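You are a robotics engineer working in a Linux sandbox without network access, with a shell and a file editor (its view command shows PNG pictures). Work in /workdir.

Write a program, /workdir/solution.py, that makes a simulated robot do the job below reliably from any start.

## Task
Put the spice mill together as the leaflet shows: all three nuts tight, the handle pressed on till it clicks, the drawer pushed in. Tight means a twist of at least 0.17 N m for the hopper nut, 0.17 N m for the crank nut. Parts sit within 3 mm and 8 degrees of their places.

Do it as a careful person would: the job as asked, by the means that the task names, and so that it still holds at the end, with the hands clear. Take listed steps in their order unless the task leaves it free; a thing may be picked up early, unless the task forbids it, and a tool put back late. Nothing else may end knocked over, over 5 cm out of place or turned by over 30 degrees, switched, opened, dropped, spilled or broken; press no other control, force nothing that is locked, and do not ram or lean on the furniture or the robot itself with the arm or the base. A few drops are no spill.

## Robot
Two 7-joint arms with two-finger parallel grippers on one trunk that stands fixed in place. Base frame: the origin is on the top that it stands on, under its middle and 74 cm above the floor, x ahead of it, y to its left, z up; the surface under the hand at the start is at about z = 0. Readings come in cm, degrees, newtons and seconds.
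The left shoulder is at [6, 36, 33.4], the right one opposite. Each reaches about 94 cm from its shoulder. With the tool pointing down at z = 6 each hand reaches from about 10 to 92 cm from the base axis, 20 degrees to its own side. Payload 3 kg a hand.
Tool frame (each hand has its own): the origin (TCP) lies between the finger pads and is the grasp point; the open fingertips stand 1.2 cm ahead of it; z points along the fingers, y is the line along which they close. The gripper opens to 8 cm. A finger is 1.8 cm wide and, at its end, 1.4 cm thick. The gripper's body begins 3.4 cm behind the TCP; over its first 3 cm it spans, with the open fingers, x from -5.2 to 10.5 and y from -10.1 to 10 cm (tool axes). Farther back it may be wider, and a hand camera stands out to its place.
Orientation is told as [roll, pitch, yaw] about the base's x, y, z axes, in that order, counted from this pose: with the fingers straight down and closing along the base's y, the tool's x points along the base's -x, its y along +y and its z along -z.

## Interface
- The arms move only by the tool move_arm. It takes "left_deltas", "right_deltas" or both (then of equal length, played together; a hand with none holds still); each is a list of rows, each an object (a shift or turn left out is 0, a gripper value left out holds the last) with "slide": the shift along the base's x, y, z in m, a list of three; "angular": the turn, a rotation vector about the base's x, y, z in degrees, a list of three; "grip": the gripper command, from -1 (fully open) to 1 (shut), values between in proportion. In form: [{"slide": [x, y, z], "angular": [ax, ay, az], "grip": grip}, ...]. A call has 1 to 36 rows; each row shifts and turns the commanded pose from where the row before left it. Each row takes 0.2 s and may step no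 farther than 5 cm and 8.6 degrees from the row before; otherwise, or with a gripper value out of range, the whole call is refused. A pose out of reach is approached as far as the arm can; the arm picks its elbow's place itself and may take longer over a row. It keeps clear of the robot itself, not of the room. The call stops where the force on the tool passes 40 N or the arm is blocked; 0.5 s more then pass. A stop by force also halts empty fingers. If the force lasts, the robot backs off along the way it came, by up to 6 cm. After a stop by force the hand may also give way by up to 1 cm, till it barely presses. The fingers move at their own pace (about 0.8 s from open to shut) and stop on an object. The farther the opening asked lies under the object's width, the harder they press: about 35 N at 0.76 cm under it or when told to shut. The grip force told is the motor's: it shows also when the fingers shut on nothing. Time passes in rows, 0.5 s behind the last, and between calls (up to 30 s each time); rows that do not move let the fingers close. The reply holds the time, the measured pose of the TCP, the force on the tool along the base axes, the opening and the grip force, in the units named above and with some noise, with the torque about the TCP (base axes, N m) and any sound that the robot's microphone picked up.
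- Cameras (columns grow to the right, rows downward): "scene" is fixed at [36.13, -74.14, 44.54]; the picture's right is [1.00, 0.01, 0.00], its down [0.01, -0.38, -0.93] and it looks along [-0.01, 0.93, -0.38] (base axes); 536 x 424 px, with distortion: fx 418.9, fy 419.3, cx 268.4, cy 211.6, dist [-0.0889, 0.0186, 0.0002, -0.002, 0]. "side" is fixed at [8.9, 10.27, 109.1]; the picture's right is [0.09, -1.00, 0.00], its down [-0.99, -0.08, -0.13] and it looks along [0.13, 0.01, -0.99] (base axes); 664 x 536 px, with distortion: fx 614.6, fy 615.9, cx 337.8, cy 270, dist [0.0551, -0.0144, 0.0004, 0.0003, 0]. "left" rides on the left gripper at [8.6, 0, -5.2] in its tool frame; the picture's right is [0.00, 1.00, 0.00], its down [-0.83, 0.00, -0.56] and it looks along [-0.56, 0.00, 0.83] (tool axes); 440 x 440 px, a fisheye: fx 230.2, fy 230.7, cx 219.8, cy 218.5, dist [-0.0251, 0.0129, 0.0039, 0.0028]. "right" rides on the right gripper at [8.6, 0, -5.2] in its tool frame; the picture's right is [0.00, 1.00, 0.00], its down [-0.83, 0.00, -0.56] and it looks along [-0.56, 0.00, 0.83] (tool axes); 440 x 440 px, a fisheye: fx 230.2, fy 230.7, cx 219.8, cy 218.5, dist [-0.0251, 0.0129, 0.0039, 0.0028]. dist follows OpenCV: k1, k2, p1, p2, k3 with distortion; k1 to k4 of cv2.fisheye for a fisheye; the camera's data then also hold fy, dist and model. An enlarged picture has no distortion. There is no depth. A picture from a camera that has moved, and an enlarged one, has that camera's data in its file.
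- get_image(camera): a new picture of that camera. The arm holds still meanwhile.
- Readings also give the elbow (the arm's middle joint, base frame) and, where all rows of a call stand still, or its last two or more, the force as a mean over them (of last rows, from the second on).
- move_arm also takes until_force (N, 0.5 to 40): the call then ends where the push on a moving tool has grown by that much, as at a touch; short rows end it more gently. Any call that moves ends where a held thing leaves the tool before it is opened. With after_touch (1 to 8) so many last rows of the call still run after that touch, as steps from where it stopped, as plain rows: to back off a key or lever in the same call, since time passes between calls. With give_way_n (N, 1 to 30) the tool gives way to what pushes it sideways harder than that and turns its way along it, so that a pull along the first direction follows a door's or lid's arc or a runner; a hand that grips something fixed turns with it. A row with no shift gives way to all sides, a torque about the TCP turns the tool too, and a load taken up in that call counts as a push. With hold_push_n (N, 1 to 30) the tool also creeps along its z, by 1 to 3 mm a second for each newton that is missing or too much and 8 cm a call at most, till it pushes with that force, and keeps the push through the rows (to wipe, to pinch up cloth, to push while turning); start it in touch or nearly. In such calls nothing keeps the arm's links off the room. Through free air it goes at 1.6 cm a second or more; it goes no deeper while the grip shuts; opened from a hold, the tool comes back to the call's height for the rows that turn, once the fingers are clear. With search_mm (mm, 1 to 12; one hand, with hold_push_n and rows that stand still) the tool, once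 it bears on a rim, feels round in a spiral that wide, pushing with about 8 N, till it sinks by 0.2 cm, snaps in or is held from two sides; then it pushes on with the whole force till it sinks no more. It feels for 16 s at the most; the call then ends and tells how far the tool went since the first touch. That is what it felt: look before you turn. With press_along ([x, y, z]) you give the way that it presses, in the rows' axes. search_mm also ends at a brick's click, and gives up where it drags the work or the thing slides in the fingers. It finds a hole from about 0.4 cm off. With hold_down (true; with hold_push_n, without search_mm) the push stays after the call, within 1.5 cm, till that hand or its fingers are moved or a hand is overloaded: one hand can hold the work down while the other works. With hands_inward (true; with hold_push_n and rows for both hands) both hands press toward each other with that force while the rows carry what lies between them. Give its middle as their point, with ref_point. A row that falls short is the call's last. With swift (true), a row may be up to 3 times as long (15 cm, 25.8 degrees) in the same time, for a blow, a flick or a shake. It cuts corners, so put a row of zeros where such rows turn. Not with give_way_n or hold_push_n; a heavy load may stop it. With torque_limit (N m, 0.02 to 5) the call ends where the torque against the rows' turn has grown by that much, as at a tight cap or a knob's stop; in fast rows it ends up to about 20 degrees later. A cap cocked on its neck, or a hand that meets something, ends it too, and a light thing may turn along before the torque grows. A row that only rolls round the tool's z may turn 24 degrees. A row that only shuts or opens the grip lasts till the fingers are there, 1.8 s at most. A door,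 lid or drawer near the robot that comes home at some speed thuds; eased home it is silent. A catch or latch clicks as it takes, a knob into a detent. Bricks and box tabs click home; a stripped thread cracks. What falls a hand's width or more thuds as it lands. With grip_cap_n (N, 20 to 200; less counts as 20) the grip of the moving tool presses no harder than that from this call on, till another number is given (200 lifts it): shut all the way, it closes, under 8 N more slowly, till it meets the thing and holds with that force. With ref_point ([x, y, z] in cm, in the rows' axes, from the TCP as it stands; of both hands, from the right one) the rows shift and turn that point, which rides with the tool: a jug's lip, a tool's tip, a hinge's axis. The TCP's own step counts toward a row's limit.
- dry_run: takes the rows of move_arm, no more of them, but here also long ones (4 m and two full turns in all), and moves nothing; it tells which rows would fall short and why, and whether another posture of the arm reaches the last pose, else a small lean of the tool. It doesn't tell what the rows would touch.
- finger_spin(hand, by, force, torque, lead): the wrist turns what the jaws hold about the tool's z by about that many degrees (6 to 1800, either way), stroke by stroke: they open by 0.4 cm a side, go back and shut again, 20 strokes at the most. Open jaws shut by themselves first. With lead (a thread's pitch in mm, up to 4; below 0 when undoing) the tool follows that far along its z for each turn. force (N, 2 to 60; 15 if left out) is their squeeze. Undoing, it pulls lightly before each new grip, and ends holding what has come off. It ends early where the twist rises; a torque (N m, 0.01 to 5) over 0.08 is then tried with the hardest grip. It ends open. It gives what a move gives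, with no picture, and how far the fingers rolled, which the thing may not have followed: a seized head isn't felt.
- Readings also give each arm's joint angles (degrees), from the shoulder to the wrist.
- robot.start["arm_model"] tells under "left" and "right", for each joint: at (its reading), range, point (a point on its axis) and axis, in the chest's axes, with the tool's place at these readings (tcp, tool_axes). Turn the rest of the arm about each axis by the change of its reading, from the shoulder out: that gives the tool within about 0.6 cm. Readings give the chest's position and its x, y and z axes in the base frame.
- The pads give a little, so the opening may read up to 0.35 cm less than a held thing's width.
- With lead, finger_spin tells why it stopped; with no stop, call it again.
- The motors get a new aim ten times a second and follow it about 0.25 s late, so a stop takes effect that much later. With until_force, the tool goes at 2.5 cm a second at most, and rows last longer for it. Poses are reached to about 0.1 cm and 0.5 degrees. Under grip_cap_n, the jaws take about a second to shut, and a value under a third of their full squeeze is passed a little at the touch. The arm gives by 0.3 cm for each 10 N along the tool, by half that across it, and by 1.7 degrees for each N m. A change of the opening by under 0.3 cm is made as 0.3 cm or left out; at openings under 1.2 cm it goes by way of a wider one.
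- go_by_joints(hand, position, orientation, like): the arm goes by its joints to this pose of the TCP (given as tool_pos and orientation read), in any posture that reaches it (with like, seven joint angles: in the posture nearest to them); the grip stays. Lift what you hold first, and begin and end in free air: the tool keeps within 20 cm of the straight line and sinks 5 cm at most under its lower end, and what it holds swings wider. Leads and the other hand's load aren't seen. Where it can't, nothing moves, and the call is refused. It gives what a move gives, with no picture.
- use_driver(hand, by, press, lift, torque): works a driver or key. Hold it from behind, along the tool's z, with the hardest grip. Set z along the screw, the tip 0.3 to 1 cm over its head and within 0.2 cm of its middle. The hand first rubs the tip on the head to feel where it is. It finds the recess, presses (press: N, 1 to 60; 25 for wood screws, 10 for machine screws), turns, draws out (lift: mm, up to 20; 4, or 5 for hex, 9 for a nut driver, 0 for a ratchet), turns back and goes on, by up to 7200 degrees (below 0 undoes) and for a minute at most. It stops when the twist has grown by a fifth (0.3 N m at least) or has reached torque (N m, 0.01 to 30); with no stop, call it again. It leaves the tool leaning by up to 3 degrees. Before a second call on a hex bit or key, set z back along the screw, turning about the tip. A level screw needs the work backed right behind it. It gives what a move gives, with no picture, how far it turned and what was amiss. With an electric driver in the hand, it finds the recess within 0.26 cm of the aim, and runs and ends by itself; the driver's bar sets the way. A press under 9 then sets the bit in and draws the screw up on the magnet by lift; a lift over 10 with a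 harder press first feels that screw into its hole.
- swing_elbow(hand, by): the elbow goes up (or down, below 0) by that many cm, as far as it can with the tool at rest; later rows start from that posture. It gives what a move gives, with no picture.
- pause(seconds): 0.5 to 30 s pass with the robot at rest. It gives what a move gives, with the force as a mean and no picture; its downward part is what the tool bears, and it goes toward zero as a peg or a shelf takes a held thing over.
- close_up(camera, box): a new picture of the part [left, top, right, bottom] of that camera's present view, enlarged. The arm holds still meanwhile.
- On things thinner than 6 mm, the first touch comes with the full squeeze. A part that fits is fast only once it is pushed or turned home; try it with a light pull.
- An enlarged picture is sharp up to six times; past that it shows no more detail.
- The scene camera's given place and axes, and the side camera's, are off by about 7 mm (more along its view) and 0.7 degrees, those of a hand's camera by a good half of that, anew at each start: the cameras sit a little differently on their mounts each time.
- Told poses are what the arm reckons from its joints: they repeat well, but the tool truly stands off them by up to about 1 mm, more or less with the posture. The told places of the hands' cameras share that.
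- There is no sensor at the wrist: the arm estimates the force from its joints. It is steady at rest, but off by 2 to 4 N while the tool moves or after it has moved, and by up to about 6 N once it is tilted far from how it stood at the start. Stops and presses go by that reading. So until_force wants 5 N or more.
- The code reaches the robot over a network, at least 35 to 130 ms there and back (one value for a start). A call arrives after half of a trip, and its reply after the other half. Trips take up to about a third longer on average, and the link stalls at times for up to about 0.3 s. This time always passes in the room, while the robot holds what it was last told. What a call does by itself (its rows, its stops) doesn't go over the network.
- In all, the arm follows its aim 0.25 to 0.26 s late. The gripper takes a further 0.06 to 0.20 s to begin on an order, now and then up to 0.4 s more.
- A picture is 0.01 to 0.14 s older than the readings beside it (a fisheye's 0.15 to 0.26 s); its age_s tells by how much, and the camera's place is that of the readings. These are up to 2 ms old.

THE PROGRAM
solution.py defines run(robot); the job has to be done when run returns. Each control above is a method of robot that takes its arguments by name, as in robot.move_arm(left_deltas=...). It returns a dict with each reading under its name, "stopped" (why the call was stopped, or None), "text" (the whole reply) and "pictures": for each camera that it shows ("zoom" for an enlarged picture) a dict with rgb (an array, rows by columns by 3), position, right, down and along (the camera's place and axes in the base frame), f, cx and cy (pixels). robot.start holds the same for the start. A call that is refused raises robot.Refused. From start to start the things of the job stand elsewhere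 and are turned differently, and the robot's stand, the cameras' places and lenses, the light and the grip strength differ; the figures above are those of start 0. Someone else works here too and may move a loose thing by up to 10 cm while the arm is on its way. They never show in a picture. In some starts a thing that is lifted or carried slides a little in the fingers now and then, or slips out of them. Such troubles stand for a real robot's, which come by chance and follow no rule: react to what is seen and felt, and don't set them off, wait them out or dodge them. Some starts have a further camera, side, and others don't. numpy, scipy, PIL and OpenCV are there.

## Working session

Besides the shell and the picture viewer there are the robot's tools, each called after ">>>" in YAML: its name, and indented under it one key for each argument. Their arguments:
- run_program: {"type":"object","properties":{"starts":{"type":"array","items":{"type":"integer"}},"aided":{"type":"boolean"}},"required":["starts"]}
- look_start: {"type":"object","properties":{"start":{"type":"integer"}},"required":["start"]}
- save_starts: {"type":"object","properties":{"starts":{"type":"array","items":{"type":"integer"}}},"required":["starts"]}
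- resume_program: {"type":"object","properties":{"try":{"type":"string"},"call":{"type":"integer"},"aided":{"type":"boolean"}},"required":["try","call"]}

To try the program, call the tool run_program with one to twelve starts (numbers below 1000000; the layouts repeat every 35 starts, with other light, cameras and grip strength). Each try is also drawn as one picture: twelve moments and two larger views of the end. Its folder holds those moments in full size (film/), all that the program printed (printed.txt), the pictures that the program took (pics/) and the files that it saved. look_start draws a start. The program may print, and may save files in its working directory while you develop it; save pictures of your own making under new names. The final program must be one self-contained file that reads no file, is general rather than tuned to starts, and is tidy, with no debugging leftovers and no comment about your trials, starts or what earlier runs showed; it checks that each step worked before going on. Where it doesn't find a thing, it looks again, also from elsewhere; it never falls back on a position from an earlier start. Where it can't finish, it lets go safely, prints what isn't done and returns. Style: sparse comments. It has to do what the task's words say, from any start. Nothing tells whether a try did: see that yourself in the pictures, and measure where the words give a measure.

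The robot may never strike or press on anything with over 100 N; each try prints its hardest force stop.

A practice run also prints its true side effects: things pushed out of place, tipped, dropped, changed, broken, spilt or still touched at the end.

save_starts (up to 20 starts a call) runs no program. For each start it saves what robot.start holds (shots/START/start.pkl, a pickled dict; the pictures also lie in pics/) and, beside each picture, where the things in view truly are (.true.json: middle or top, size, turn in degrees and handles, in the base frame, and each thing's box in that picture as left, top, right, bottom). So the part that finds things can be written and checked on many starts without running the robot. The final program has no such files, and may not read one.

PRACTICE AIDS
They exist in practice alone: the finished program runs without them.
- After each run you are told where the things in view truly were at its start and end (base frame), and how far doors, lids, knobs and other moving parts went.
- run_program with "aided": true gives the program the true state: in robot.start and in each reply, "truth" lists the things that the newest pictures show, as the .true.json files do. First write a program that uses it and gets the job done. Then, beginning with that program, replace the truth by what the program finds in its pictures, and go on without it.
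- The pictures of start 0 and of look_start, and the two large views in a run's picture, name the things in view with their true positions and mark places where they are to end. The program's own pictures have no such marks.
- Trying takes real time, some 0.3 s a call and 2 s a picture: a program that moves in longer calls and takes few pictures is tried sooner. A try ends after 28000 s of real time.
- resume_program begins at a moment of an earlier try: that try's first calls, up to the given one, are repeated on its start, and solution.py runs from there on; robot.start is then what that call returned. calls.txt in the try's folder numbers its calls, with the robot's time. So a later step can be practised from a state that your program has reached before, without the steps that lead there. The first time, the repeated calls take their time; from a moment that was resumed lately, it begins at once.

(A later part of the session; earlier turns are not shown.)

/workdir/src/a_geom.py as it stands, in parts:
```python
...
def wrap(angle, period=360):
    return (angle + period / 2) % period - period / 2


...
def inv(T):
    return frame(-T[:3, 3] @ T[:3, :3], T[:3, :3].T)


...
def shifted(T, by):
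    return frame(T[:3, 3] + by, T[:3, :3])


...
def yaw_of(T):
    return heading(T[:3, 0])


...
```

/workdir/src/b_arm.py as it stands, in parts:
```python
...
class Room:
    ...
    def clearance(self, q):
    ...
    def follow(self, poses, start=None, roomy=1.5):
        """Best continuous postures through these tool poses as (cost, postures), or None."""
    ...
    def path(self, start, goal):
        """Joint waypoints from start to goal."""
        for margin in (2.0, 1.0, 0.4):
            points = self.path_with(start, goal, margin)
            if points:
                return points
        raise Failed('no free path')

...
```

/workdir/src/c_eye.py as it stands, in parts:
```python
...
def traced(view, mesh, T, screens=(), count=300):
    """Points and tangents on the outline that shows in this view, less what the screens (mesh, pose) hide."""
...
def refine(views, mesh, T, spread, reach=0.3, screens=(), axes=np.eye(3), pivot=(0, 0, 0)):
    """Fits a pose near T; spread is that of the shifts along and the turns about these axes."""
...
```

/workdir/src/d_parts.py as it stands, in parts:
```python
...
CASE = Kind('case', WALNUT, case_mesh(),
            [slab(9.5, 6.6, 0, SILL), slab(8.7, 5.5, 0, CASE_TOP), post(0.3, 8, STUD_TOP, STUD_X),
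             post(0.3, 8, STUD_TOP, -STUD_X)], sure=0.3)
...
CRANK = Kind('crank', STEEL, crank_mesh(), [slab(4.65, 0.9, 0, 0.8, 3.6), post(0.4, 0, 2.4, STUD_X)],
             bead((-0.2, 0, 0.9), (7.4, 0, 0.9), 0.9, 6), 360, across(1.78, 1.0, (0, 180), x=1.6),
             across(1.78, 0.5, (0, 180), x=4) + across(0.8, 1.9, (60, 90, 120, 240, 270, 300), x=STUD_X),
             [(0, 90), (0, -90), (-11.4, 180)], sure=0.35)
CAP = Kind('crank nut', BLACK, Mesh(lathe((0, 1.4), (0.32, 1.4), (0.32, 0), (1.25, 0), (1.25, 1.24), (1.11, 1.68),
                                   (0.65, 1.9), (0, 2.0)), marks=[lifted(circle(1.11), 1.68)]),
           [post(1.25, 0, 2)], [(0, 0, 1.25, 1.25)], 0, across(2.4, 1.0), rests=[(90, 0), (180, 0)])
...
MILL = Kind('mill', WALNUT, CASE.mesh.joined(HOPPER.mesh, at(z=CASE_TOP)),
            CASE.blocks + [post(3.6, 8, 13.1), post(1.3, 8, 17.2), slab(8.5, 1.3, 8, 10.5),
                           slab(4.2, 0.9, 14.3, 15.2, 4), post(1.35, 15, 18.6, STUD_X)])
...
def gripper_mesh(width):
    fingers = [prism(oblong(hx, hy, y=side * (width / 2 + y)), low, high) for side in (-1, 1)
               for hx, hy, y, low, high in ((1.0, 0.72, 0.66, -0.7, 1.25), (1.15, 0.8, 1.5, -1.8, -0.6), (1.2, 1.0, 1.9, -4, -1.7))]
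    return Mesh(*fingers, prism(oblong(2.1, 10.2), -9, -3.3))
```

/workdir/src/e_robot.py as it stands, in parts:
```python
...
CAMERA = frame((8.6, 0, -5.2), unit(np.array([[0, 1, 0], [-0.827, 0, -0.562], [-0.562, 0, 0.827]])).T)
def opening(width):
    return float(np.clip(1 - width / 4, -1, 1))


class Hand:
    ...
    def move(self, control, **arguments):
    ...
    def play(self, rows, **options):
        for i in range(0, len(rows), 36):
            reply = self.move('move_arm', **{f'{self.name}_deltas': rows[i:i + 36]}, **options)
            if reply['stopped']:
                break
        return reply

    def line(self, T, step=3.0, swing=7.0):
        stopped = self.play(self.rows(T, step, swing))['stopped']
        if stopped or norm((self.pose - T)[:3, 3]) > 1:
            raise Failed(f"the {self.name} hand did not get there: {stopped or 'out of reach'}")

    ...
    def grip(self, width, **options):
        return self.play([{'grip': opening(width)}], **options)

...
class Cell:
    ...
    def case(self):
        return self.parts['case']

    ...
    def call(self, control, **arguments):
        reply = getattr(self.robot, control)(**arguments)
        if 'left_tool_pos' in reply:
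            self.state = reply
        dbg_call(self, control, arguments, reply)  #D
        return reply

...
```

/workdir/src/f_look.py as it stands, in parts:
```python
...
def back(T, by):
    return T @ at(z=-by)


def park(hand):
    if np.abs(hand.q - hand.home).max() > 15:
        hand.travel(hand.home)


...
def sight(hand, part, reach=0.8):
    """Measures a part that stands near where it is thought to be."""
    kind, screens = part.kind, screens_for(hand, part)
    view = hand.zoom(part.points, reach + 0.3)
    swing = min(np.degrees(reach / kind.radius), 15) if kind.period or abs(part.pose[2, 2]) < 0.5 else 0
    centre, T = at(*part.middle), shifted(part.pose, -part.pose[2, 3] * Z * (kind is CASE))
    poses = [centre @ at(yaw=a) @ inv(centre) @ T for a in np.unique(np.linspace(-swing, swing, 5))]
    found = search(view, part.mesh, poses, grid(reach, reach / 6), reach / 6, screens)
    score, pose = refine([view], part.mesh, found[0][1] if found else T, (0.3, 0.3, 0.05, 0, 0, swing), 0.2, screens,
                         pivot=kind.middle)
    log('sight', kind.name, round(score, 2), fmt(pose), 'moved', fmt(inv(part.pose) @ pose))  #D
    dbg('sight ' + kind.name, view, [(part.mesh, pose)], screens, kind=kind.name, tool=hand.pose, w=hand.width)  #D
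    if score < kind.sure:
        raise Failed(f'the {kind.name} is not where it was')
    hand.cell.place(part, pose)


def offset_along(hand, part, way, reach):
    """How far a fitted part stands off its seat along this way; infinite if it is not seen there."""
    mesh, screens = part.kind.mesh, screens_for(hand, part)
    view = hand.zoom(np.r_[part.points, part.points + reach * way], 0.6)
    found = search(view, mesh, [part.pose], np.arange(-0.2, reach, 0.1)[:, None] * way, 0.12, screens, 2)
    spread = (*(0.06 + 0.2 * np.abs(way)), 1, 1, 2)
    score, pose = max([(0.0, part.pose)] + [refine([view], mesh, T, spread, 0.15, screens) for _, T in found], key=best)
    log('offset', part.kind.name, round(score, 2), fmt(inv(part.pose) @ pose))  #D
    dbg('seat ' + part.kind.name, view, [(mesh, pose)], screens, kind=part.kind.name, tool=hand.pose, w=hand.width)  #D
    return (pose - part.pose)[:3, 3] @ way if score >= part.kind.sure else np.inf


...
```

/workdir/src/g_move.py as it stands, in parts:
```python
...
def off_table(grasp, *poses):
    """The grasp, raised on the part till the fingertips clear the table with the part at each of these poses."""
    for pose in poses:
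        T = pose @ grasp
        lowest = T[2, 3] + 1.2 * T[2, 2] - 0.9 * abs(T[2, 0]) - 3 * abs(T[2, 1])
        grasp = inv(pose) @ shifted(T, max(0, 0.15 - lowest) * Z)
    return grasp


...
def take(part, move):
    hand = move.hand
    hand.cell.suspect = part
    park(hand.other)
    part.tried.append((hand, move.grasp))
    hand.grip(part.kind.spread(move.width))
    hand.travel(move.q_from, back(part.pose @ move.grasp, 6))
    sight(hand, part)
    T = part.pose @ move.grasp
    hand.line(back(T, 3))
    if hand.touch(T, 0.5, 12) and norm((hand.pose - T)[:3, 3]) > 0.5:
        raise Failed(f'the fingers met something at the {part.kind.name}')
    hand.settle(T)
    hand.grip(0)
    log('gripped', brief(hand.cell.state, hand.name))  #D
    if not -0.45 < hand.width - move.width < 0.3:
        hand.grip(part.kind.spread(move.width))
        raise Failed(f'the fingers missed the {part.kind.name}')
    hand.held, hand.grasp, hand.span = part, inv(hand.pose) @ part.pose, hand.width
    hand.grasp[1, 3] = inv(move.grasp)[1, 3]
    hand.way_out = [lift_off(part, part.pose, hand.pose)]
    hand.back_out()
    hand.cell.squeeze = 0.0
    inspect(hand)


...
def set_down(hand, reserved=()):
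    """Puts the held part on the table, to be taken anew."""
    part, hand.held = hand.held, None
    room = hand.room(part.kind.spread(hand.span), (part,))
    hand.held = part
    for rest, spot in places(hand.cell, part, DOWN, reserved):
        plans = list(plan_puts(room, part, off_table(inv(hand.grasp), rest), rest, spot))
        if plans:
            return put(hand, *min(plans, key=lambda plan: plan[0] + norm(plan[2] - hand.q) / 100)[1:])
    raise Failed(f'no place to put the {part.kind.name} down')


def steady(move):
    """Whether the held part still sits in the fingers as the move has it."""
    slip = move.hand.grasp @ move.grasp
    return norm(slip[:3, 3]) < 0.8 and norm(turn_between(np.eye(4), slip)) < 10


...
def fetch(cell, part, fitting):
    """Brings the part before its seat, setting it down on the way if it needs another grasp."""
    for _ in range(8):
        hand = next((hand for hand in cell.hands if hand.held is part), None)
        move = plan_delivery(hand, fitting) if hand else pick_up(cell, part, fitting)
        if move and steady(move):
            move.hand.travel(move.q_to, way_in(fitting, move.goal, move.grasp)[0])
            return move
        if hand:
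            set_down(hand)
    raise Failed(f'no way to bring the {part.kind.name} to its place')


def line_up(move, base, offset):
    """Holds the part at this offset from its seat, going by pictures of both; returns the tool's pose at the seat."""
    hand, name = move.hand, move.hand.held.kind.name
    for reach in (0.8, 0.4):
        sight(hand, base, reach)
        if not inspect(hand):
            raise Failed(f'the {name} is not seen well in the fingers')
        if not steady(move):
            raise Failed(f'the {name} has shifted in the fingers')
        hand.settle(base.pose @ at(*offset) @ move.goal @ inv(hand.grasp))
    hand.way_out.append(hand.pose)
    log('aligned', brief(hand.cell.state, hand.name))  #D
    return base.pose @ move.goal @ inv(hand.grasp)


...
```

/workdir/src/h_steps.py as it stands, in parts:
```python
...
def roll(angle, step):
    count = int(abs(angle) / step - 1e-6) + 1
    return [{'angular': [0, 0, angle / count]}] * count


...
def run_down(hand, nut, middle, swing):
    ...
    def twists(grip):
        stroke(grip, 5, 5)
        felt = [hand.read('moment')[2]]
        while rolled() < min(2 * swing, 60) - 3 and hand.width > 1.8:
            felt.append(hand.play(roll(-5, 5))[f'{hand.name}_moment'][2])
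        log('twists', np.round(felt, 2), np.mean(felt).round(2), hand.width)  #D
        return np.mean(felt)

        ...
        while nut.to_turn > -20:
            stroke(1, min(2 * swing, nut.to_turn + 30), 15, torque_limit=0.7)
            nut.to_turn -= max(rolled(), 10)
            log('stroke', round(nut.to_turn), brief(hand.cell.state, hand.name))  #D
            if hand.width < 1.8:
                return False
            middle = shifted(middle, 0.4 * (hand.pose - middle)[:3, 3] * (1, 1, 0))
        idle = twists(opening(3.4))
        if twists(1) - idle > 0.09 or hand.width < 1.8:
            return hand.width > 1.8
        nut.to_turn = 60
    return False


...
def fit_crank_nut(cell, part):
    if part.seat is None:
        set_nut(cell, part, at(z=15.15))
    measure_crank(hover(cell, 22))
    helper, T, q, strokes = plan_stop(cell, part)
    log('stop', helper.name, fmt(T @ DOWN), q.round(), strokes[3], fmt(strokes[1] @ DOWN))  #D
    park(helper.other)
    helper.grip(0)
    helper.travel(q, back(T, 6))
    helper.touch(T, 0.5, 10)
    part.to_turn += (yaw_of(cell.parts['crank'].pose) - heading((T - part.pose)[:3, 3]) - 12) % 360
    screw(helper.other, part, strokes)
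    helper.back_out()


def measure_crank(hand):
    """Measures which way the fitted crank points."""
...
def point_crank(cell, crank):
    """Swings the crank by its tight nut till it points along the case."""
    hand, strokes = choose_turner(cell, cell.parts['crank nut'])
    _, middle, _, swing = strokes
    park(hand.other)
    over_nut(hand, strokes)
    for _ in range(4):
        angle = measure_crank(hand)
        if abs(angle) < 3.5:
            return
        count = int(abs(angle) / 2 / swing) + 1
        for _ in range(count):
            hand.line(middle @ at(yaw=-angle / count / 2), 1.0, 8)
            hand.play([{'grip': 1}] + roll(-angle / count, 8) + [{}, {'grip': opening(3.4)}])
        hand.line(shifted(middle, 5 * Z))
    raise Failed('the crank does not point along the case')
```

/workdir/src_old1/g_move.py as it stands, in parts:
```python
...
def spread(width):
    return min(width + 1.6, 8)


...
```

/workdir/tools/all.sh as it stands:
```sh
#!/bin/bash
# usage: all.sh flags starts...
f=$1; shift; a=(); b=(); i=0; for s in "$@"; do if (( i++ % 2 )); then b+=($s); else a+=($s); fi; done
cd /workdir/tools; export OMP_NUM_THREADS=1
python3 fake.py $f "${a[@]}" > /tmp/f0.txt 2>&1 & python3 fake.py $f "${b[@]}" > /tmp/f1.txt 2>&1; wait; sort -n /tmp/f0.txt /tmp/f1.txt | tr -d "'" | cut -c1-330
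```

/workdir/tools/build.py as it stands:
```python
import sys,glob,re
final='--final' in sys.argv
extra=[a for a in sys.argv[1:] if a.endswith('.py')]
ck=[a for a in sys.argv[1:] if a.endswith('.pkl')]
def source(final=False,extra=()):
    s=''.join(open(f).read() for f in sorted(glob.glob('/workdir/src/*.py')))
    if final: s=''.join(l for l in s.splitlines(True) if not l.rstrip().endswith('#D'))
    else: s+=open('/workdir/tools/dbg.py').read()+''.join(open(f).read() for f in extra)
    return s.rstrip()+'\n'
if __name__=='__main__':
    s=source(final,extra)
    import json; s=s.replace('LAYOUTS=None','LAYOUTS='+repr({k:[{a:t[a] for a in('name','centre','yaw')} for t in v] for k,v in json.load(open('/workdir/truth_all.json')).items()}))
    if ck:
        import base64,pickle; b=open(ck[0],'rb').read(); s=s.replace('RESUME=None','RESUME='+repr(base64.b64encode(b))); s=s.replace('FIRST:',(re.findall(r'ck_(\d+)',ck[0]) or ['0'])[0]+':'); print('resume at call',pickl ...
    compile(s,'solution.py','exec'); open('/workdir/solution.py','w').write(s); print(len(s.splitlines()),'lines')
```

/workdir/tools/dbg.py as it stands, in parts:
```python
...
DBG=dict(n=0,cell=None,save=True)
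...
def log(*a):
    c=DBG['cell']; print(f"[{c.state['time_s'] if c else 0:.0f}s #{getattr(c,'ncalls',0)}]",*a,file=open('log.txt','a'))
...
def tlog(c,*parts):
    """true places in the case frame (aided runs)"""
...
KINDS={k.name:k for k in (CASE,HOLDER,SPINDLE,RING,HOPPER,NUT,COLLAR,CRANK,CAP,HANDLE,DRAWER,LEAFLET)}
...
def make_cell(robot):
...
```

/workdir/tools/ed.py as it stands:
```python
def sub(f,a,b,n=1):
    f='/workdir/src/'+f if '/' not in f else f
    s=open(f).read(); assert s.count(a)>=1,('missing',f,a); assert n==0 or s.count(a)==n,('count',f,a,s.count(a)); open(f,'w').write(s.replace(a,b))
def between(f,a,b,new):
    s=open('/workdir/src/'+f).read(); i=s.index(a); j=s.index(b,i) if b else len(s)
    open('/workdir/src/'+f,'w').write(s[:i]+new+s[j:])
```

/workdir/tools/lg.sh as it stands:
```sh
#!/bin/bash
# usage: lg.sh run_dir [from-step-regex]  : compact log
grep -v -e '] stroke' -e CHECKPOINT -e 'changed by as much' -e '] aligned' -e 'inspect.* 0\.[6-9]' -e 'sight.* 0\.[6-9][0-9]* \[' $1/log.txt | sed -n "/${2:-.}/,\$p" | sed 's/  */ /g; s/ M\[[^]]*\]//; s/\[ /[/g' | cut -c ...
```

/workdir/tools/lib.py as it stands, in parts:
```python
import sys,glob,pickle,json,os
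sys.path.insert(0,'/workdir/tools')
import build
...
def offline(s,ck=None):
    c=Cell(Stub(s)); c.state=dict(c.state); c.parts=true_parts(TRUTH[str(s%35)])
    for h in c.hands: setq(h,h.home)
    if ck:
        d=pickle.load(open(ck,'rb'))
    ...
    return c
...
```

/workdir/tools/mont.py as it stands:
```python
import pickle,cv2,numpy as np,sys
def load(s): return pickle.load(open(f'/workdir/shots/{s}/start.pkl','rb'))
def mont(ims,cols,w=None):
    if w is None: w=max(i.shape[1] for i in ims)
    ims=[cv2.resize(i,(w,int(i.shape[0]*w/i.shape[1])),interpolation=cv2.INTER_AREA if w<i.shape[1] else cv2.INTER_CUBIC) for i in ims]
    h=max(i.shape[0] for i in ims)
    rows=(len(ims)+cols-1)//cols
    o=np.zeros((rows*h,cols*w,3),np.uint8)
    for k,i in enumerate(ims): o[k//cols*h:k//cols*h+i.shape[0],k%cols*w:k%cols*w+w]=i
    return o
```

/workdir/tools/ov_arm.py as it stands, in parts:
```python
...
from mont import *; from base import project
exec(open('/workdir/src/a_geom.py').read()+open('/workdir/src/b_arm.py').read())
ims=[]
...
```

```bash
cd /workdir && tools/lg.sh runs/038_start0 . 200 | head -110
```

```text
[0s #0] STEP crank nut tight
[0s #0] fit plan crank nut left 1.34 2.4 [0. 0. 1.35] ypr[-120. 0. 0.]
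[639s #524] layout 0 163.9
[645s #529] MOVED crank nut 2.4 [7.0, -18.1, 1.0] -5.0 0 [[9.0, -17.0, 7.0], [36.0, -48.0, 42.0]]
[646s #532] MOVED crank nut 7.5 [2.1, -20.5, 1.0] 1.0 0 [[9.0, -17.0, 4.0], [36.0, -48.0, 42.0]]
[653s #539] gripped pos[8.62, -17.11, 1.22] o[0.1, -0.3, -118.6] F[-5.0, 3.2, 9.1] w0.0 g25.6
[655s #540] FAILED the fingers missed the crank nut
[662s #548] found case 0.75 0.73 True [1. 0.42 0.99] RIGHT off 0.3 turned 0 [34. 11.]
[666s #552] found crank nut 0.67 0.7 True [1. 0.74 1. ] FALSE off 7.3 turned 0 [2. -20.]
[666s #552] shift crank nut left 1.9 [2.19 -20.21 1.49] ypr[-78.5 -10. 0. ] [40. -26. 0.] ypr[60. 0. 0.]
[679s #555] REFUSED left it found no way there; nothing moved [47.1 28.8 24.5 130.2 -47.7 19.1 29.6] [52.7 32.6 37.2 128. -55.3 24.5 56. ] [-16.1 -43.8 -4.3 144.5 -3. 79.2 -18.6]
[686s #563] move_arm says ['stopped in row 6 (left hand): the force on the tool passed its limit at 40 N (the readings are from after the stop); the commanded pose is now the measured one']
[691s #569] move_arm says ['stopped in row 1 (left hand): the force on the tool passed its limit at 40 N (the readings are from after the stop); the commanded pose is now the measured one']
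[691s #569] gripped pos[2.02, -20.47, 1.36] o[-0.1, -9.6, -78.5] F[0.5, 0.1, -0.1] w3.11 g0.0
[692s #570] FAILED the fingers missed the crank nut
[698s #577] found case 0.75 0.72 True [1. 0.43 0.99] RIGHT off 0.3 turned 0 [34. 11.]
[707s #585] found crank nut 0.75 0.67 True [1. 0.77 1. ] FALSE off 7.6 turned 0 [2. -20.]
[707s #585] shift crank nut left 2.59 [1.91 -20.38 1.49] ypr[-86. -10. 0.] [40. -26. 0.] ypr[30. 0. 0.]
[724s #591] REFUSED left it found no way there; nothing moved [19.4 -6.4 15.4 136.6 -25.8 50.1 12.4] [57.4 30.9 32.4 128.6 -48.9 21. 44. ] [-16.3 -43.7 -4.3 144.7 -2.8 78.8 -18.9]
[740s #605] gripped pos[1.99, -20.69, 1.37] o[0.0, -10.0, -85.7] F[-1.0, 1.3, 9.9] w2.41 g34.9
[749s #613] put pos[40.0, -26.04, 1.39] o[0.0, -9.9, -49.9] F[-0.6, 0.5, 0.8] w2.41 g34.8
[752s #615] fit plan crank nut right 0.65 2.4 [0. 0. 1.35] ypr[20. 0. 0.]
[765s #627] move_arm says ['stopped in row 1 (right hand): the force on the tool passed its limit at 40 N (the readings are from after the stop); the commanded pose is now the measured one']
[765s #627] FAILED the right hand did not get there: stopped in row 1 (right hand): the force on the tool passed its limit at 40 N (the readings are from after the stop); the commanded pose is now the
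[775s #638] found case 0.75 0.71 True [1. 0.43 1. ] RIGHT off 0.3 turned 180 [34. 11.]
[782s #644] found crank nut 0.7 0.68 True [1. 0.77 1. ] FALSE off 32.4 turned 0 [40. -26.]
[782s #644] fit plan crank nut right 0.64 2.4 [0. 0. 1.35] ypr[60. 0. 0.]
[797s #656] move_arm says ['stopped in row 1 (right hand): the force on the tool passed its limit at 40 N (the readings are from after the stop); the commanded pose is now the measured one']
[797s #656] gripped pos[39.96, -25.73, 1.22] o[0.0, 0.1, 56.0] F[1.3, 0.8, -1.0] w3.42 g0.1
[798s #657] FAILED the fingers missed the crank nut
[807s #668] found case 0.74 0.72 True [1. 0.43 1. ] RIGHT off 0.4 turned 180 [34. 11.]
[814s #674] found crank nut 0.7 0.68 True [1. 0.76 1. ] FALSE off 32.3 turned 0 [40. -26.]
[814s #674] fit plan crank nut right 0.67 2.4 [0. 0. 1.35] ypr[100. 0. 0.]
[826s #682] gripped pos[39.94, -25.7, 1.25] o[-0.1, 0.0, 97.6] F[0.2, 0.9, 4.1] w2.44 g34.7
[839s #697] lowered [-0.1 0.05 -0.12] pos[34.13, 10.72, 16.94] o[-0.3, 0.3, 111.3] F[1.6, -0.3, 0.9] w2.44 g35.0
[841s #700] offset crank nut 0.76 [-0.18 0.02 0.39] ypr[0.2 -0.3 0.7]
[841s #701] TRUE crank nut rel [0.1 -0. 16.7] yaw 139 tilt 1 [15.7, 17.7]
[848s #707] crank 0.72 [0.02 -0.07 -0.03] ypr[-3.1 10.7 0.8]
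[848s #707] stop right [39.15 5.74 14.1 ] ypr[135. -60. 0.] [21. 23. 9. 120. 57. 73. -142.] 45 [34.2 10.69 16.78] ypr[-60. 0. 0.]
[1015s #793] twists [0.03 -0.02 0.03 0. -0.03 0.06 -0.03 0.04 -0.02 0.01 -0.01 -0.03] 0.0 3.36
[1026s #806] twists [0.04 0.03 0.17 0.02 0.06 0.17 0.14 0.16 0.13 0.16 0.23 0.11] 0.12 2.41
[1028s #810] offset crank nut 0.75 [0.04 -0.17 -0.2 ] ypr[0.4 0.1 0.3]
[1028s #811] TRUE crank nut rel [0. 0. 16.1] yaw 133 tilt 0 [15.1, 17.0]
[1031s #813] STEP crank along the case
[1037s #820] crank 0.76 [-0.01 0.03 -0.04] ypr[66.8 0.2 0.2]
[1045s #824] crank 0.72 [0.01 -0.02 -0.03] ypr[0.4 1. 0.1]
[1048s #825] STEP handle pressed on
[1048s #825] fit plan handle left 2.4 2.6 [-0.35 0. 2.3 ] ypr[180. 90. 0.]
[1054s #830] sight handle 0.47 [25.52 -18.99 1.41] ypr[-24.7 86. -180. ] moved [0.09 0.16 0.14] ypr[0. 0. -0.3]
[1060s #835] gripped pos[23.42, -17.99, 1.62] o[0.1, -4.1, -24.6] F[0.3, 0.3, -0.4] w2.46 g35.2
[1076s #855] lowered [-0.04 -0. -0.05] pos[34.33, 2.94, 18.54] o[59.7, 89.5, -29.1] F[1.6, -1.0, -0.3] w2.44 g34.4
[1079s #856] move_arm says ['heard: snap']
[1079s #856] pressed 15 pos[34.35, 2.94, 17.54] o[77.0, 89.3, -11.6] F[0.0, -0.7, 13.2] w2.44 g34.8
[1081s #859] offset handle 0.88 [0.02 -0.03 0.08] ypr[0.3 -1.3 -0.2]
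[1081s #860] TRUE mill crank rel [3.7 -0.03 15.5 ] yaw -1 tilt 1 [14.2, 16.7]
[1081s #860] TRUE crank handle rel [7.3 -0.15 16.8 ] yaw -11 tilt 1 [15.1, 18.6]
[1083s #861] STEP crank still along the case
[1091s #868] crank 0.8 [0.06 -0. 0.12] ypr[-0.8 2.5 -0.1]
[1093s #869] STEP drawer pushed in
[1093s #869] fit plan drawer right 2.23 0.32 [4. 2.3 2.65] ypr[90. 0. 0.]
[1099s #874] sight drawer 0.57 [37.3 -8.46 -0.06] ypr[-90. 0. 0.] moved [0.02 -0.1 -0.06] ypr[-0.1 0. 0. ]
[1106s #881] gripped pos[39.62, -12.46, 2.6] o[0.0, -0.1, 0.1] F[0.4, 1.3, -0.7] w0.36 g35.2
[1112s #888] sight case 0.24 [34.12 10.56 -0. ] ypr[-89.4 0. 0. ] moved [0.23 -0.02 0.07] ypr[-1.2 0. 0. ]
[1112s #888] FAILED the case is not where it was
[1125s #900] found case 0.74 0.72 True [1. 0.42 0.95] RIGHT off 0.4 turned 0 [34. 11.]
[1134s #906] put pos[38.07, -19.05, 2.64] o[0.0, 0.6, 90.4] F[0.3, 0.4, 0.0] w0.36 g34.8
[1137s #908] fit plan drawer right 3.08 0.32 [4. 2.3 2.65] ypr[90. 0. 0.]
[1150s #922] gripped pos[38.04, -18.92, 2.59] o[-0.1, -0.1, 89.5] F[1.2, 0.8, -1.5] w0.36 g34.6
[1151s #924] REFUSED right it found no way there; nothing moved [29.8 5.3 -1.6 162.4 0.8 12.1 -62.1] [40.2 -26.3 10.4 131.4 11.1 10.6 56.6] [-16.2 -43.7 -4.4 144.6 -2.8 79. -18.9]
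[1162s #932] sight case 0.22 [34.11 10.57 -0. ] ypr[-89.3 0. 0. ] moved [0.16 -0. 0.2 ] ypr[-1.1 0. 0. ]
[1162s #932] FAILED the case is not where it was
[1176s #942] put pos[35.39, -21.95, 2.62] o[-0.4, 0.2, 30.5] F[1.3, 0.7, 3.5] w0.36 g35.0
[1184s #951] found case 0.75 0.72 True [1. 0.42 0.95] RIGHT off 0.3 turned 0 [34. 11.]
[1190s #957] found drawer 0.66 0.6 True [1. 0.9 1. ] FALSE off 11.4 turned 29 [31. -20.]
[1190s #957] fit plan drawer left 2.6 0.32 [4. 2.3 2.65] ypr[90. 0. 0.]
[1208s #968] gripped pos[35.32, -22.04, 2.55] o[0.0, 0.0, 30.2] F[0.4, 0.4, -1.0] w0.36 g34.9
[1216s #975] sight case 0.23 [34.1 10.66 -0. ] ypr[-88.2 0. 0. ] moved [0.07 -0.02 0.2 ] ypr[0. 0. 0.]
[1216s #975] FAILED the case is not where it was
[1228s #986] found case 0.75 0.74 True [1. 0.41 0.95] RIGHT off 0.3 turned 179 [34. 11.]
[1228s #986] REFUSED left it found no way there; nothing moved [-16. -43.7 -4.4 144.6 -3.1 78.9 -18.5] [32.3 -73. 41.7 135.3 17.2 47.4 25.1] [41.5 8.7 13.9 116.7 10.4 63.2 50.1]
[1240s #989] move_arm says ['the right forearm leant on something, up to 22 N']
[1242s #990] move_arm says ['the right forearm leant on something, up to 5 N']
[1249s #996] sight case 0.18 [34.12 10.65 -0. ] ypr[-89.3 0. 0. ] moved [0.11 -0. 0.2 ] ypr[-0.3 0. 0. ]
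[1249s #996] FAILED the case is not where it was
[1265s #1007] put pos[32.83, -22.01, 2.57] o[-0.3, -4.4, -0.5] F[-0.8, 0.5, -2.0] w0.36 g34.8
[1295s #1016] found case 0.66 0.66 True [0.86 0.4 0.99] RIGHT off 0.3 turned 0 [34. 11.]
[1301s #1022] found drawer 0.68 0.67 True [1. 0.93 1. ] FALSE off 11.4 turned 2 [31. -18.]
[1301s #1022] fit plan drawer left 2.98 0.32 [4. 2.3 2.65] ypr[90. 0. 0.]
[1318s #1033] gripped pos[32.97, -21.94, 2.59] o[0.2, 0.0, -0.5] F[-0.7, 0.5, -0.1] w0.36 g35.1
[1326s #1040] sight case 0.25 [34.16 10.72 -0. ] ypr[-89.3 0. 0. ] moved [0.08 -0.02 0.2 ] ypr[-0.9 0. 0. ]
[1326s #1040] FAILED the case is not where it was
[1339s #1051] found case 0.74 0.74 True [1. 0.42 0.95] RIGHT off 0.4 turned 179 [34. 11.]
[1354s #1059] sight case 0.23 [34.1 10.69 -0. ] ypr[-88.8 0. 0. ] moved [0.08 -0.02 0.2 ] ypr[0.2 0. 0. ]
[1354s #1059] FAILED the case is not where it was
[1362s #1063] go_by_joints says ['stopped (left hand): the force on the tool passed its limit at 50 N (the readings are from after the stop); the commanded pose is now the measured one']
[1362s #1063] FAILED the left arm was stopped: stopped (left hand): the force on the tool passed its limit at 50 N (the readings are from after the stop); the commanded pose is now the measured one
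[1368s #1064] go_by_joints says ['stopped (left hand): the force on the tool passed its limit at 63 N (the readings are from after the stop); the commanded pose is now the measured one']
[1369s #1065] go_by_joints says ['stopped (left hand): the force on the tool passed its limit at 40 N (the readings are from after the stop); the commanded pose is now the measured one']
```

```bash
cd /workdir && ls runs/038_start0/*sight_case*.png | tr '\n' ' ' | sed 's#runs/038_start0/##g'; python3 - <<'EOF'
import glob,cv2,sys
sys.path.insert(0,'tools')
from mont import mont
f=sorted(glob.glob('runs/038_start0/d*sight_case.png'))[-6:]+sorted(glob.glob('runs/038_start0/d*held_drawer.png'))[:2]
cv2.imwrite('v/m.png',mont([cv2.resize(cv2.imread(x),(400,400)) for x in f],4,400))
EOF
```

```text
d026_sight_case.png d028_sight_case.png d032_sight_case.png d033_sight_case.png d047_sight_case.png d053_sight_case.png d061_sight_case.png d064_sight_case.png d072_sight_case.png d075_sight_case.png 
```

View /workdir/v/m.png

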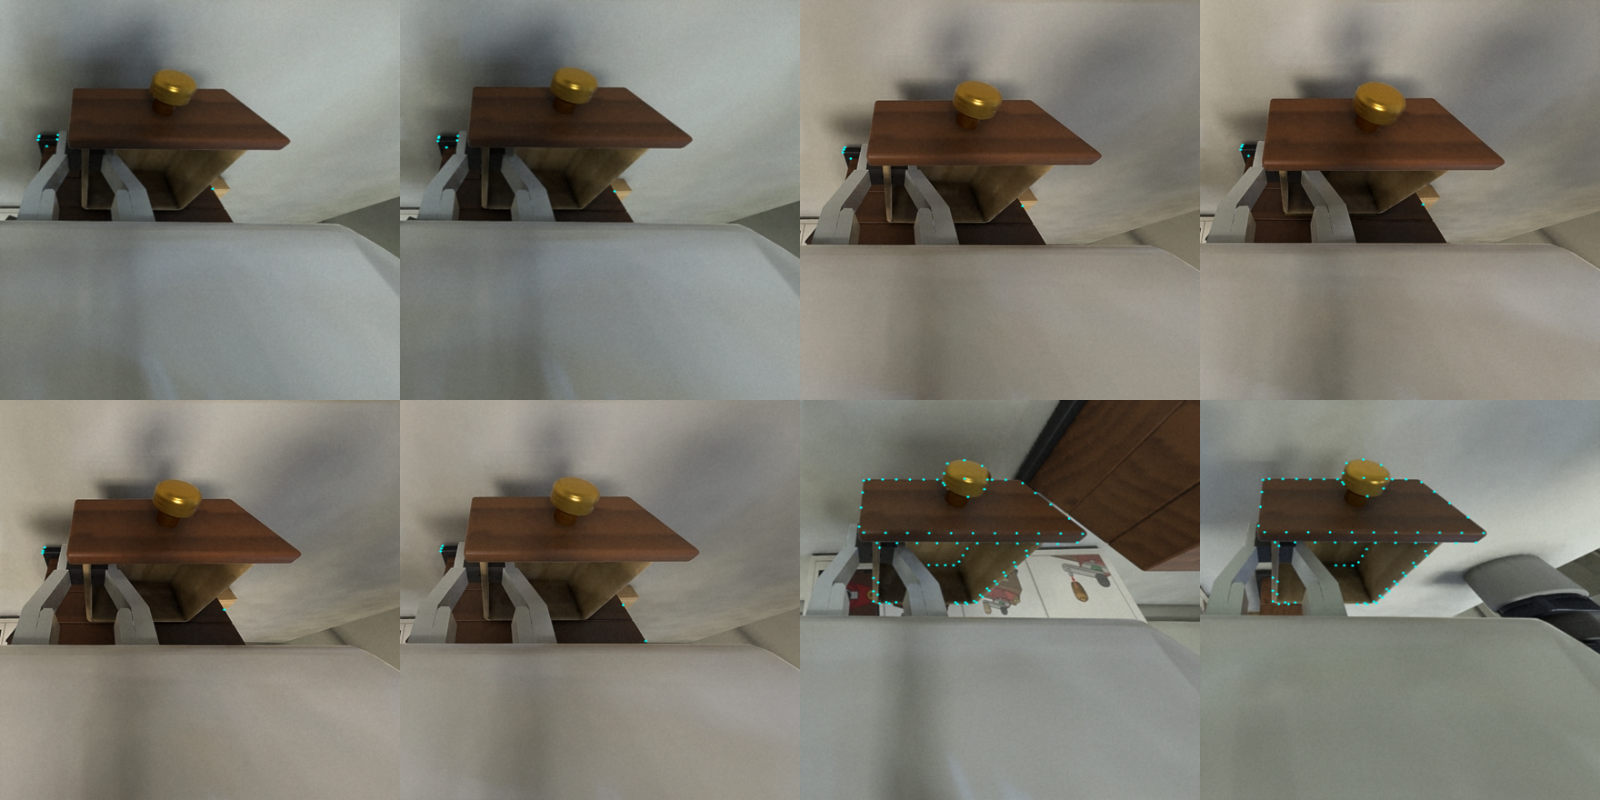

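```bash
cd /workdir && grep -n 'stroke' runs/038_start0/log.txt | tail -6 | cut -c1-170; sed -n '770,795p' runs/038_start0/calls.txt | cut -c1-150; grep -h twists runs/03[0-7]*/log.txt | cut -c1-140 | tail
```

```text
78:[979s #770] stroke 384 pos[34.17, 10.65, 16.75] o[-0.2, -0.4, -105.3] F[0.6, 0.1, 0.2] M[0.07, -0.01, 0.07] w2.35 g35.3
79:[984s #772] stroke 294 pos[34.14, 10.7, 16.76] o[0.1, -0.1, -105.3] F[0.2, 0.8, 0.1] M[-0.07, -0.04, -0.03] w2.35 g35.4
80:[989s #774] stroke 204 pos[34.11, 10.69, 16.74] o[-0.2, -0.1, -104.8] F[0.6, 0.1, 0.3] M[0.12, 0.03, 0.05] w2.35 g35.6
81:[994s #776] stroke 114 pos[34.17, 10.66, 16.75] o[-0.3, -0.3, -105.1] F[0.3, 0.2, -0.8] M[0.04, 0.03, -0.05] w2.35 g35.0
82:[999s #778] stroke 24 pos[34.11, 10.69, 16.77] o[0.0, 0.1, -105.1] F[0.4, 0.0, 0.3] M[0.12, 0.02, 0.0] w2.35 g35.0
83:[1004s #780] stroke -30 pos[34.19, 10.65, 16.78] o[0.0, 0.1, -68.8] F[-1.2, 2.9, 3.2] M[0.13, -0.13, 0.05] w2.35 g34.8
770 979.1 s move_arm
771 981.0 s move_arm
772 984.1 s move_arm
773 986.8 s move_arm
774 989.4 s move_arm
775 991.3 s move_arm
776 993.8 s move_arm
777 995.8 s move_arm
778 999.1 s move_arm
779 1001.2 s move_arm
780 1003.9 s move_arm
781 1005.8 s move_arm
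782 1007.0 s move_arm
783 1007.7 s move_arm
784 1008.4 s move_arm
785 1009.2 s move_arm
786 1009.9 s move_arm
787 1010.6 s move_arm
788 1011.4 s move_arm
789 1012.1 s move_arm
790 1012.9 s move_arm
791 1013.6 s move_arm
792 1014.3 s move_arm
793 1015.1 s move_arm
794 1016.4 s move_arm
795 1017.8 s move_arm
[337s #291] twists 0.14 [ 0.23  0.14  0.08 -0.15  0.1   0.11  0.1   0.05 -0.01 -0.08 -0.    0.26]
[468s #391] twists 0.01 [ 0.2   0.09 -0.09 -0.07 -0.15  0.09  0.14  0.07  0.11  0.12  0.15  0.02]
[568s #451] twists 0.0 [ 0.12  0.07 -0.18  0.26  0.39  0.23  0.13  0.29  0.12  0.25  0.2   0.16]
[872s #678] twists -0.02 [0.04 0.08 0.03 0.19 0.09 0.13 0.26 0.31 0.36 0.26 0.22 0.19]
[364s #307] twists [ 0.05  0.02  0.   -0.03 -0.11 -0.02 -0.06 -0.13 -0.08  0.01 -0.01 -0.05] -0.03 3.36
[376s #320] twists [ 0.19  0.13  0.06  0.13  0.29  0.38  0.3   0.16  0.05 -0.05  0.02  0.28] 0.16 2.38
[539s #430] twists [-0.08 -0.01 -0.06 -0.09 -0.05  0.02 -0.04 -0.07  0.05 -0.05  0.03 -0.07] -0.03 3.39
[550s #443] twists [ 0.19 -0.01  0.36  0.2   0.17  0.06  0.11 -0.04  0.21  0.22  0.25  0.26] 0.16 2.41
```

```bash
cd /workdir && cat > tools/x_6.py <<'EOF'
def ny(c):
    c.call('get_image',camera='scene'); th=DBG['truth']
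    g=lambda n:([t['yaw'] for t in th if t['name']==n] or [np.nan])[0]
    return g('crank nut'),g('burr spindle'),g('mill crank')
def run(robot):
    c=make_cell(robot); DBG['watch']=False; hand=c.hands[0]; M='left_moment'
    for k in range(3):
        hand.play([{'grip':opening(3.4)}]+roll(90,22)); out=[]
        if k==0:
            idle=[hand.play(roll(-6,6.1))[M][2] for i in range(15)]; log('idle',np.round(idle,2),np.mean(idle)); hand.play(roll(90,22))
        hand.grip(0); y0=yaw_of(hand.pose); n0=ny(c); log('start',n0)
        for i in range(30):
            r=hand.play(roll(-3,3.1)); n=ny(c) if i%3==2 else (0,0,0)
            out.append((r[M][2],hand.width,*wrap(np.array(n)-n0)*(i%3==2)))
        out=np.array(out); log('M',out[:,0].round(2),out[:,0].mean().round(3)); log('w',out[:,1]); log('nut',out[2::3,2],'spindle',out[2::3,3],'crank',out[2::3,4])
    hand.grip(3.4); hand.play(roll(45,22))
    for t in (.17,.25,.4):
        r=c.call('finger_spin',hand=hand.name,by=90,force=60,torque=t,lead=1); log('spin',t,ny(c))
    hand.grip(3.4); hand.line(back(hand.pose,5))
EOF
python3 tools/build.py tools/x_6.py runs/037_start0/ck_8.pkl
```

```text
resume at call 523
2354 lines
```

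>>> resume_program:
  try: "runs/038_start0"
  call: 778
  aided: true

```text
start 0: the program ran to its end; ended at 1129 s after 155 calls; force stops 2, the hardest at 40 N; side effects: none; picture: runs/039_start0/film.png
truly, at the start (base frame, cm): spice mill case middle [34.4, 10.7, 5.3], turned -88.0 degrees; burr spindle middle [41.6, 27.1, 6.2], turned -83.0 degrees; burr ring middle [16.7, 17.1, 1.2], turned -110.0 degrees; mill hopper middle [22.7, 42.0, 2.3], turned 69.0 degrees; spindle collar middle [47.8, 11.7, 0.6], turned -104.0 degrees; mill crank middle [46.0, -20.5, 1.2], turned -106.0 degrees; mill drawer middle [40.5, -8.6, 1.9], turned -89.0 degrees; hopper nut middle [20.6, -10.0, 0.7], turned -23.0 degrees; hopper nut middle [46.5, 0.2, 0.7], turned -53.0 degrees; crank nut middle [8.8, -17.2, 1.0], turned -4.0 degrees; crank handle middle [24.1, -18.5, 1.3], turned 155.0 degrees; mill leaflet middle [62.6, -0.7, 13.3], turned -86.0 degrees; spindle holder middle [41.6, 27.1, 0.9], turned -83.0 degrees
truly, at the end (base frame, cm): spice mill case middle [34.2, 10.6, 5.3], turned -88.0 degrees; burr spindle middle [34.2, 10.6, 10.8], turned -29.0 degrees; mill hopper middle [34.2, 10.6, 10.9], turned 92.0 degrees; spindle collar middle [34.2, 10.6, 13.7], turned 161.0 degrees; mill crank middle [37.5, 9.3, 15.5], turned -22.0 degrees; mill drawer middle [40.5, -8.6, 1.9], turned -89.0 degrees; hopper nut middle [34.4, 3.4, 9.7], turned 4.0 degrees; hopper nut middle [34.0, 17.8, 9.7], turned -104.0 degrees; crank nut middle [34.2, 10.6, 16.1], turned -102.0 degrees; crank handle middle [24.1, -18.5, 1.3], turned 155.0 degrees; mill leaflet middle [62.6, -0.7, 13.3], turned -86.0 degrees; spindle holder middle [41.5,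 27.2, 0.9], turned -83.0 degrees
```

```bash
cd /workdir; grep -v MOVED runs/039_start0/log.txt | cut -c1-260
```

```text
[996s #524] layout 13 200.6
[1007s #539] idle [ 0.08 -0.15 -0.02 -0.05  0.   -0.11 -0.03 -0.11 -0.01  0.01  0.    0.07  0.11 -0.05 -0.05] -0.020666666666666667
[1010s #542] start (154.0, -27.0, -22.0)
[1034s #582] M [-0.04  0.    0.06 -0.03  0.11  0.02  0.03  0.03 -0.05  0.01  0.    0.06  0.    0.08  0.03  0.11  0.11  0.05  0.13  0.07  0.07  0.04  0.01  0.15  0.07  0.06  0.03  0.13  0.08  0.15] 0.052
[1034s #582] w [2.35 2.35 2.35 2.35 2.35 2.35 2.35 2.35 2.35 2.35 2.35 2.35 2.35 2.35 2.35 2.35 2.35 2.35 2.35 2.35 2.35 2.35 2.35 2.35 2.35 2.35 2.35 2.35 2.35 2.35]
[1034s #582] nut [ -9. -18. -27. -36. -45. -54. -63. -72. -81. -90.] spindle [-1. -1. -1. -1. -1. -2. -2. -2. -2. -2.] crank [-1. -1. -1. -1. -1. -1. -1. -1. -1. -1.]
[1037s #585] start (66.0, -27.0, -22.0)
[1060s #625] M [0.13 0.09 0.12 0.12 0.07 0.21 0.16 0.18 0.19 0.16 0.15 0.14 0.14 0.2  0.22 0.22 0.25 0.17 0.25 0.23 0.22 0.21 0.23 0.27 0.29 0.23 0.29 0.29 0.33 0.25] 0.2
[1060s #625] w [2.38 2.38 2.38 2.38 2.38 2.38 2.38 2.38 2.38 2.38 2.38 2.38 2.38 2.38 2.38 2.38 2.38 2.38 2.38 2.38 2.38 2.38 2.38 2.38 2.38 2.38 2.38 2.38 2.38 2.38]
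[1060s #625] nut [ -9. -18. -27. -36. -45. -54. -63. -72. -81. -89.] spindle [-2. -2. -3. -3. -3. -3. -3. -4. -4. -4.] crank [-1. -2. -2. -2. -2. -2. -2. -3. -3. -3.]
[1064s #628] start (-21.0, -28.0, -22.0)
[1086s #668] M [0.14 0.31 0.38 0.33 0.33 0.36 0.22 0.28 0.37 0.33 0.43 0.37 0.33 0.27 0.17 0.21 0.1  0.21 0.25 0.21 0.33 0.23 0.23 0.27 0.34 0.31 0.23 0.37 0.21 0.33] 0.282
[1086s #668] w [2.38 2.38 2.38 2.38 2.38 2.38 2.38 2.38 2.38 2.38 2.41 2.41 2.41 2.41 2.41 2.38 2.38 2.35 2.35 2.35 2.35 2.35 2.35 2.35 2.35 2.35 2.35 2.35 2.35 2.35]
[1086s #668] nut [ -8. -17. -26. -34. -35. -36. -41. -50. -58. -67.] spindle [-4. -4. -4. -4. -4. -4. -4. -5. -5. -5.] crank [-3. -4. -4. -4. -3. -3. -4. -4. -4. -4.]
[1101s #671] finger_spin says ['fingers rolled: 2.0', 'strokes: 2', 'stopped: the twist at the wrist rose to the torque asked for']
[1101s #672] spin 0.17 (-84.0, -29.0, -22.0)
[1114s #673] finger_spin says ['fingers rolled: 2.0', 'strokes: 2', 'stopped: the twist at the wrist rose to the torque asked for']
[1114s #674] spin 0.25 (-90.0, -29.0, -22.0)
[1127s #675] finger_spin says ['fingers rolled: 2.0', 'strokes: 2', 'stopped: the twist at the wrist rose to the torque asked for']
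[1127s #676] spin 0.4 (-102.0, -29.0, -22.0)
```

```bash
cd /workdir/tools
cat > /tmp/e.py <<'EOF'
import sys; sys.path.insert(0,'/workdir/tools')
from ed import *
sub('f_look.py',"""    score, pose = refine([view], part.mesh, found[0][1] if found else T, (0.3, 0.3, 0.05, 0, 0, swing), 0.2, screens,
                         pivot=kind.middle)""","""    spread = (0.3, 0.3, 0.05 * (kind is CASE or T[2, 3] > 5), 0, 0, swing)
    score, pose = refine([view], part.mesh, found[0][1] if found else T, spread, 0.2, screens, pivot=kind.middle)""")
sub('f_look.py',"""def offset_along(""",'''def showing(hand, part, T):
    """How much of the part's outline the hand's camera would see with the tool at T."""
    view = copy.copy(hand.cell.lenses[hand.name])
    view.told = T @ CAMERA
    screens = [(mesh, T @ inv(hand.pose) @ S) for mesh, S in hand.screens]
    return len(traced(view, part.mesh, part.pose, screens)[0]) / 500


def peek(hand, part):
    """Measures the part from a little aside, where the hand's load does not hide it."""
    here, room = hand.pose, hand.room()
    ways = [[here, shifted(here, z * Z), shifted(here, part.pose[:3, :3] @ (x, y, z))]
            for x, y, z in itertools.product((-12, -8, 0, 8, 12), (0, 5), (8, 16))]
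    ways.sort(key=lambda way: -showing(hand, part, way[-1]))
    way = next((way for way in ways if room.follow(way, hand.q)), [here])
    for T in way[1:]:
        hand.line(T)
    sight(hand, part)
    for T in way[-2::-1]:
        hand.line(T)


def offset_along(''')
sub('g_move.py',"max(0, 0.15 - lowest)","max(0, 0.2 - lowest)")
sub('g_move.py',"""    for reach in (0.8, 0.4):
        sight(hand, base, reach)
""","""    for reach in (0.8, 0.4):
        log('showing', showing(hand, base, hand.pose))  #D
        if showing(hand, base, hand.pose) > 0.1:
            sight(hand, base, reach)
        elif reach > 0.5:
            peek(hand, base)
""")
sub('g_move.py',"""        if move and steady(move):
            move.hand.travel""","""        if move and steady(move):
            park(move.hand.other)
            move.hand.travel""")
sub('g_move.py',"""    part, hand.held = hand.held, None
    room = hand.room(part.kind.spread(hand.span), (part,))""","""    park(hand.other)
    part, hand.held = hand.held, None
    room = hand.room(part.kind.spread(hand.span), (part,))""")
sub('b_arm.py','''        for margin in (2.0, 1.0, 0.4):
''','''        for margin in (2.0, 1.0, 0.4) if self.clearance(goal) > -1.3 else ():
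''')
sub('h_steps.py',"""    for _ in range(8):
        while nut.to_turn""","""    # The crank nut's joint is soft, so its twist has to be felt growing over several strokes.
    levels = [0.09, 0.14, 0.17] if nut.kind is CAP else [0.09]
    for _ in range(12):
        while nut.to_turn""")
sub('h_steps.py',"""        if twists(1) - idle > 0.09 or hand.width < 1.8:
            return hand.width > 1.8
        nut.to_turn = 60
""","""        twist = twists(1) - idle
        if twist > levels[0]:
            levels.pop(0)
        if hand.width < 1.8 or not levels:
            return hand.width > 1.8
        nut.to_turn = 60 if twist < 0.06 else -20
""")
sub('h_steps.py',"""    part.to_turn += (yaw""","""    part.to_turn += 90 + (yaw""")
sub('h_steps.py',"""        angle = measure_crank(hand)
        if abs(angle) < 3.5:
""","""        angle = (measure_crank(hand) + 15) % 360 - 15
        tlog(cell, crank, cell.parts['crank nut'], cell.parts['spindle'])  #D
        if abs(angle) < 2 + 0.5 * tries:
""")
sub('h_steps.py',"""    for _ in range(4):
        angle = (measure""","""    for tries in range(5):
        angle = (measure""")
sub('h_steps.py','"""Swings the crank by its tight nut till it points along the case."""','"""Swings the crank by its nut, the way that tightens, till it points along the case."""')
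EOF
python3 /tmp/e.py && cat > t_r.py <<'EOF'
from lib import *
for run,s in (('037_start0',0),('038_start0',0),('032_start21',21)):
  c=offline(s); out=[]
  for f in sorted(glob.glob(f'/workdir/runs/{run}/d*sight_c*.pkl')):
    d=pickle.load(open(f,'rb'))
    if d['kind'] not in('case','crank'): continue
    nxt=glob.glob(f'/workdir/runs/{run}/d{int(os.path.basename(f)[1:4])+1:03d}_held*.pkl') or glob.glob(f'/workdir/runs/{run}/d{int(os.path.basename(f)[1:4])-1:03d}_held*.pkl')
    if not nxt: continue
    e=pickle.load(open(nxt[0],'rb')); v=copy.copy(c.lenses['left']); v.told=d['tool']@CAMERA
    scr=[(gripper_mesh(d['w']),d['tool']),(KINDS[e['kind']].mesh,d['tool']@inv(e['tool'])@e['poses'][0])]
    m=CRANK.mesh if d['kind']=='crank' else CASE.mesh if e['kind'] in('spindle','burr ring','hopper') else MILL.mesh
    out.append((e['kind'],len(traced(v,m,d['poses'][0],scr)[0])/500))
  print(out)
EOF
OMP_NUM_THREADS=1 python3 t_r.py
```

```text
[('spindle', 0.532), ('spindle', 0.484), ('burr ring', 0.18), ('burr ring', 0.174), ('hopper', 0.366), ('hopper', 0.304), ('hopper nut', 0.232), ('hopper nut', 0.176), ('hopper nut', 0.23), ('hopper nut', 0.18), ('collar', 0.344), ('collar', 0.336), ('crank', 0.18), ('crank', 0.262), ('crank', 0.238)]
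[('crank nut', 0.334), ('crank nut', 0.276), ('handle', 0.286), ('handle', 0.366), ('drawer', 0.026), ('drawer', 0.026), ('drawer', 0.024), ('drawer', 0.032), ('drawer', 0.026)]
[('spindle', 0.536), ('spindle', 0.486), ('burr ring', 0.18), ('burr ring', 0.158), ('hopper', 0.112), ('hopper', 0.126), ('hopper nut', 0.228), ('hopper nut', 0.18), ('hopper nut', 0.23), ('hopper nut', 0.18), ('collar', 0.194), ('collar', 0.184), ('crank', 0.234), ('crank', 0.36), ('crank', 0.27), ('crank', 0.232), ('crank nut', 0.302), ('crank nut', 0.28), ('handle', 0.386), ('handle', 0.398), ('drawer', 0.074), ('drawer', 0.044), ('drawer', 0.07), ('drawer', 0.068), ('drawer', 0.206), ('drawer', 0.0)]
```

```bash
cd /workdir && tools/all.sh -x 0 22 && python3 tools/build.py
```

```text
0 ok [shift:burr ring, squeeze, shift:collar, slow:collar:28]  51s 3343deg
22 ok [shift:handle]  27s 2845deg
2369 lines
```

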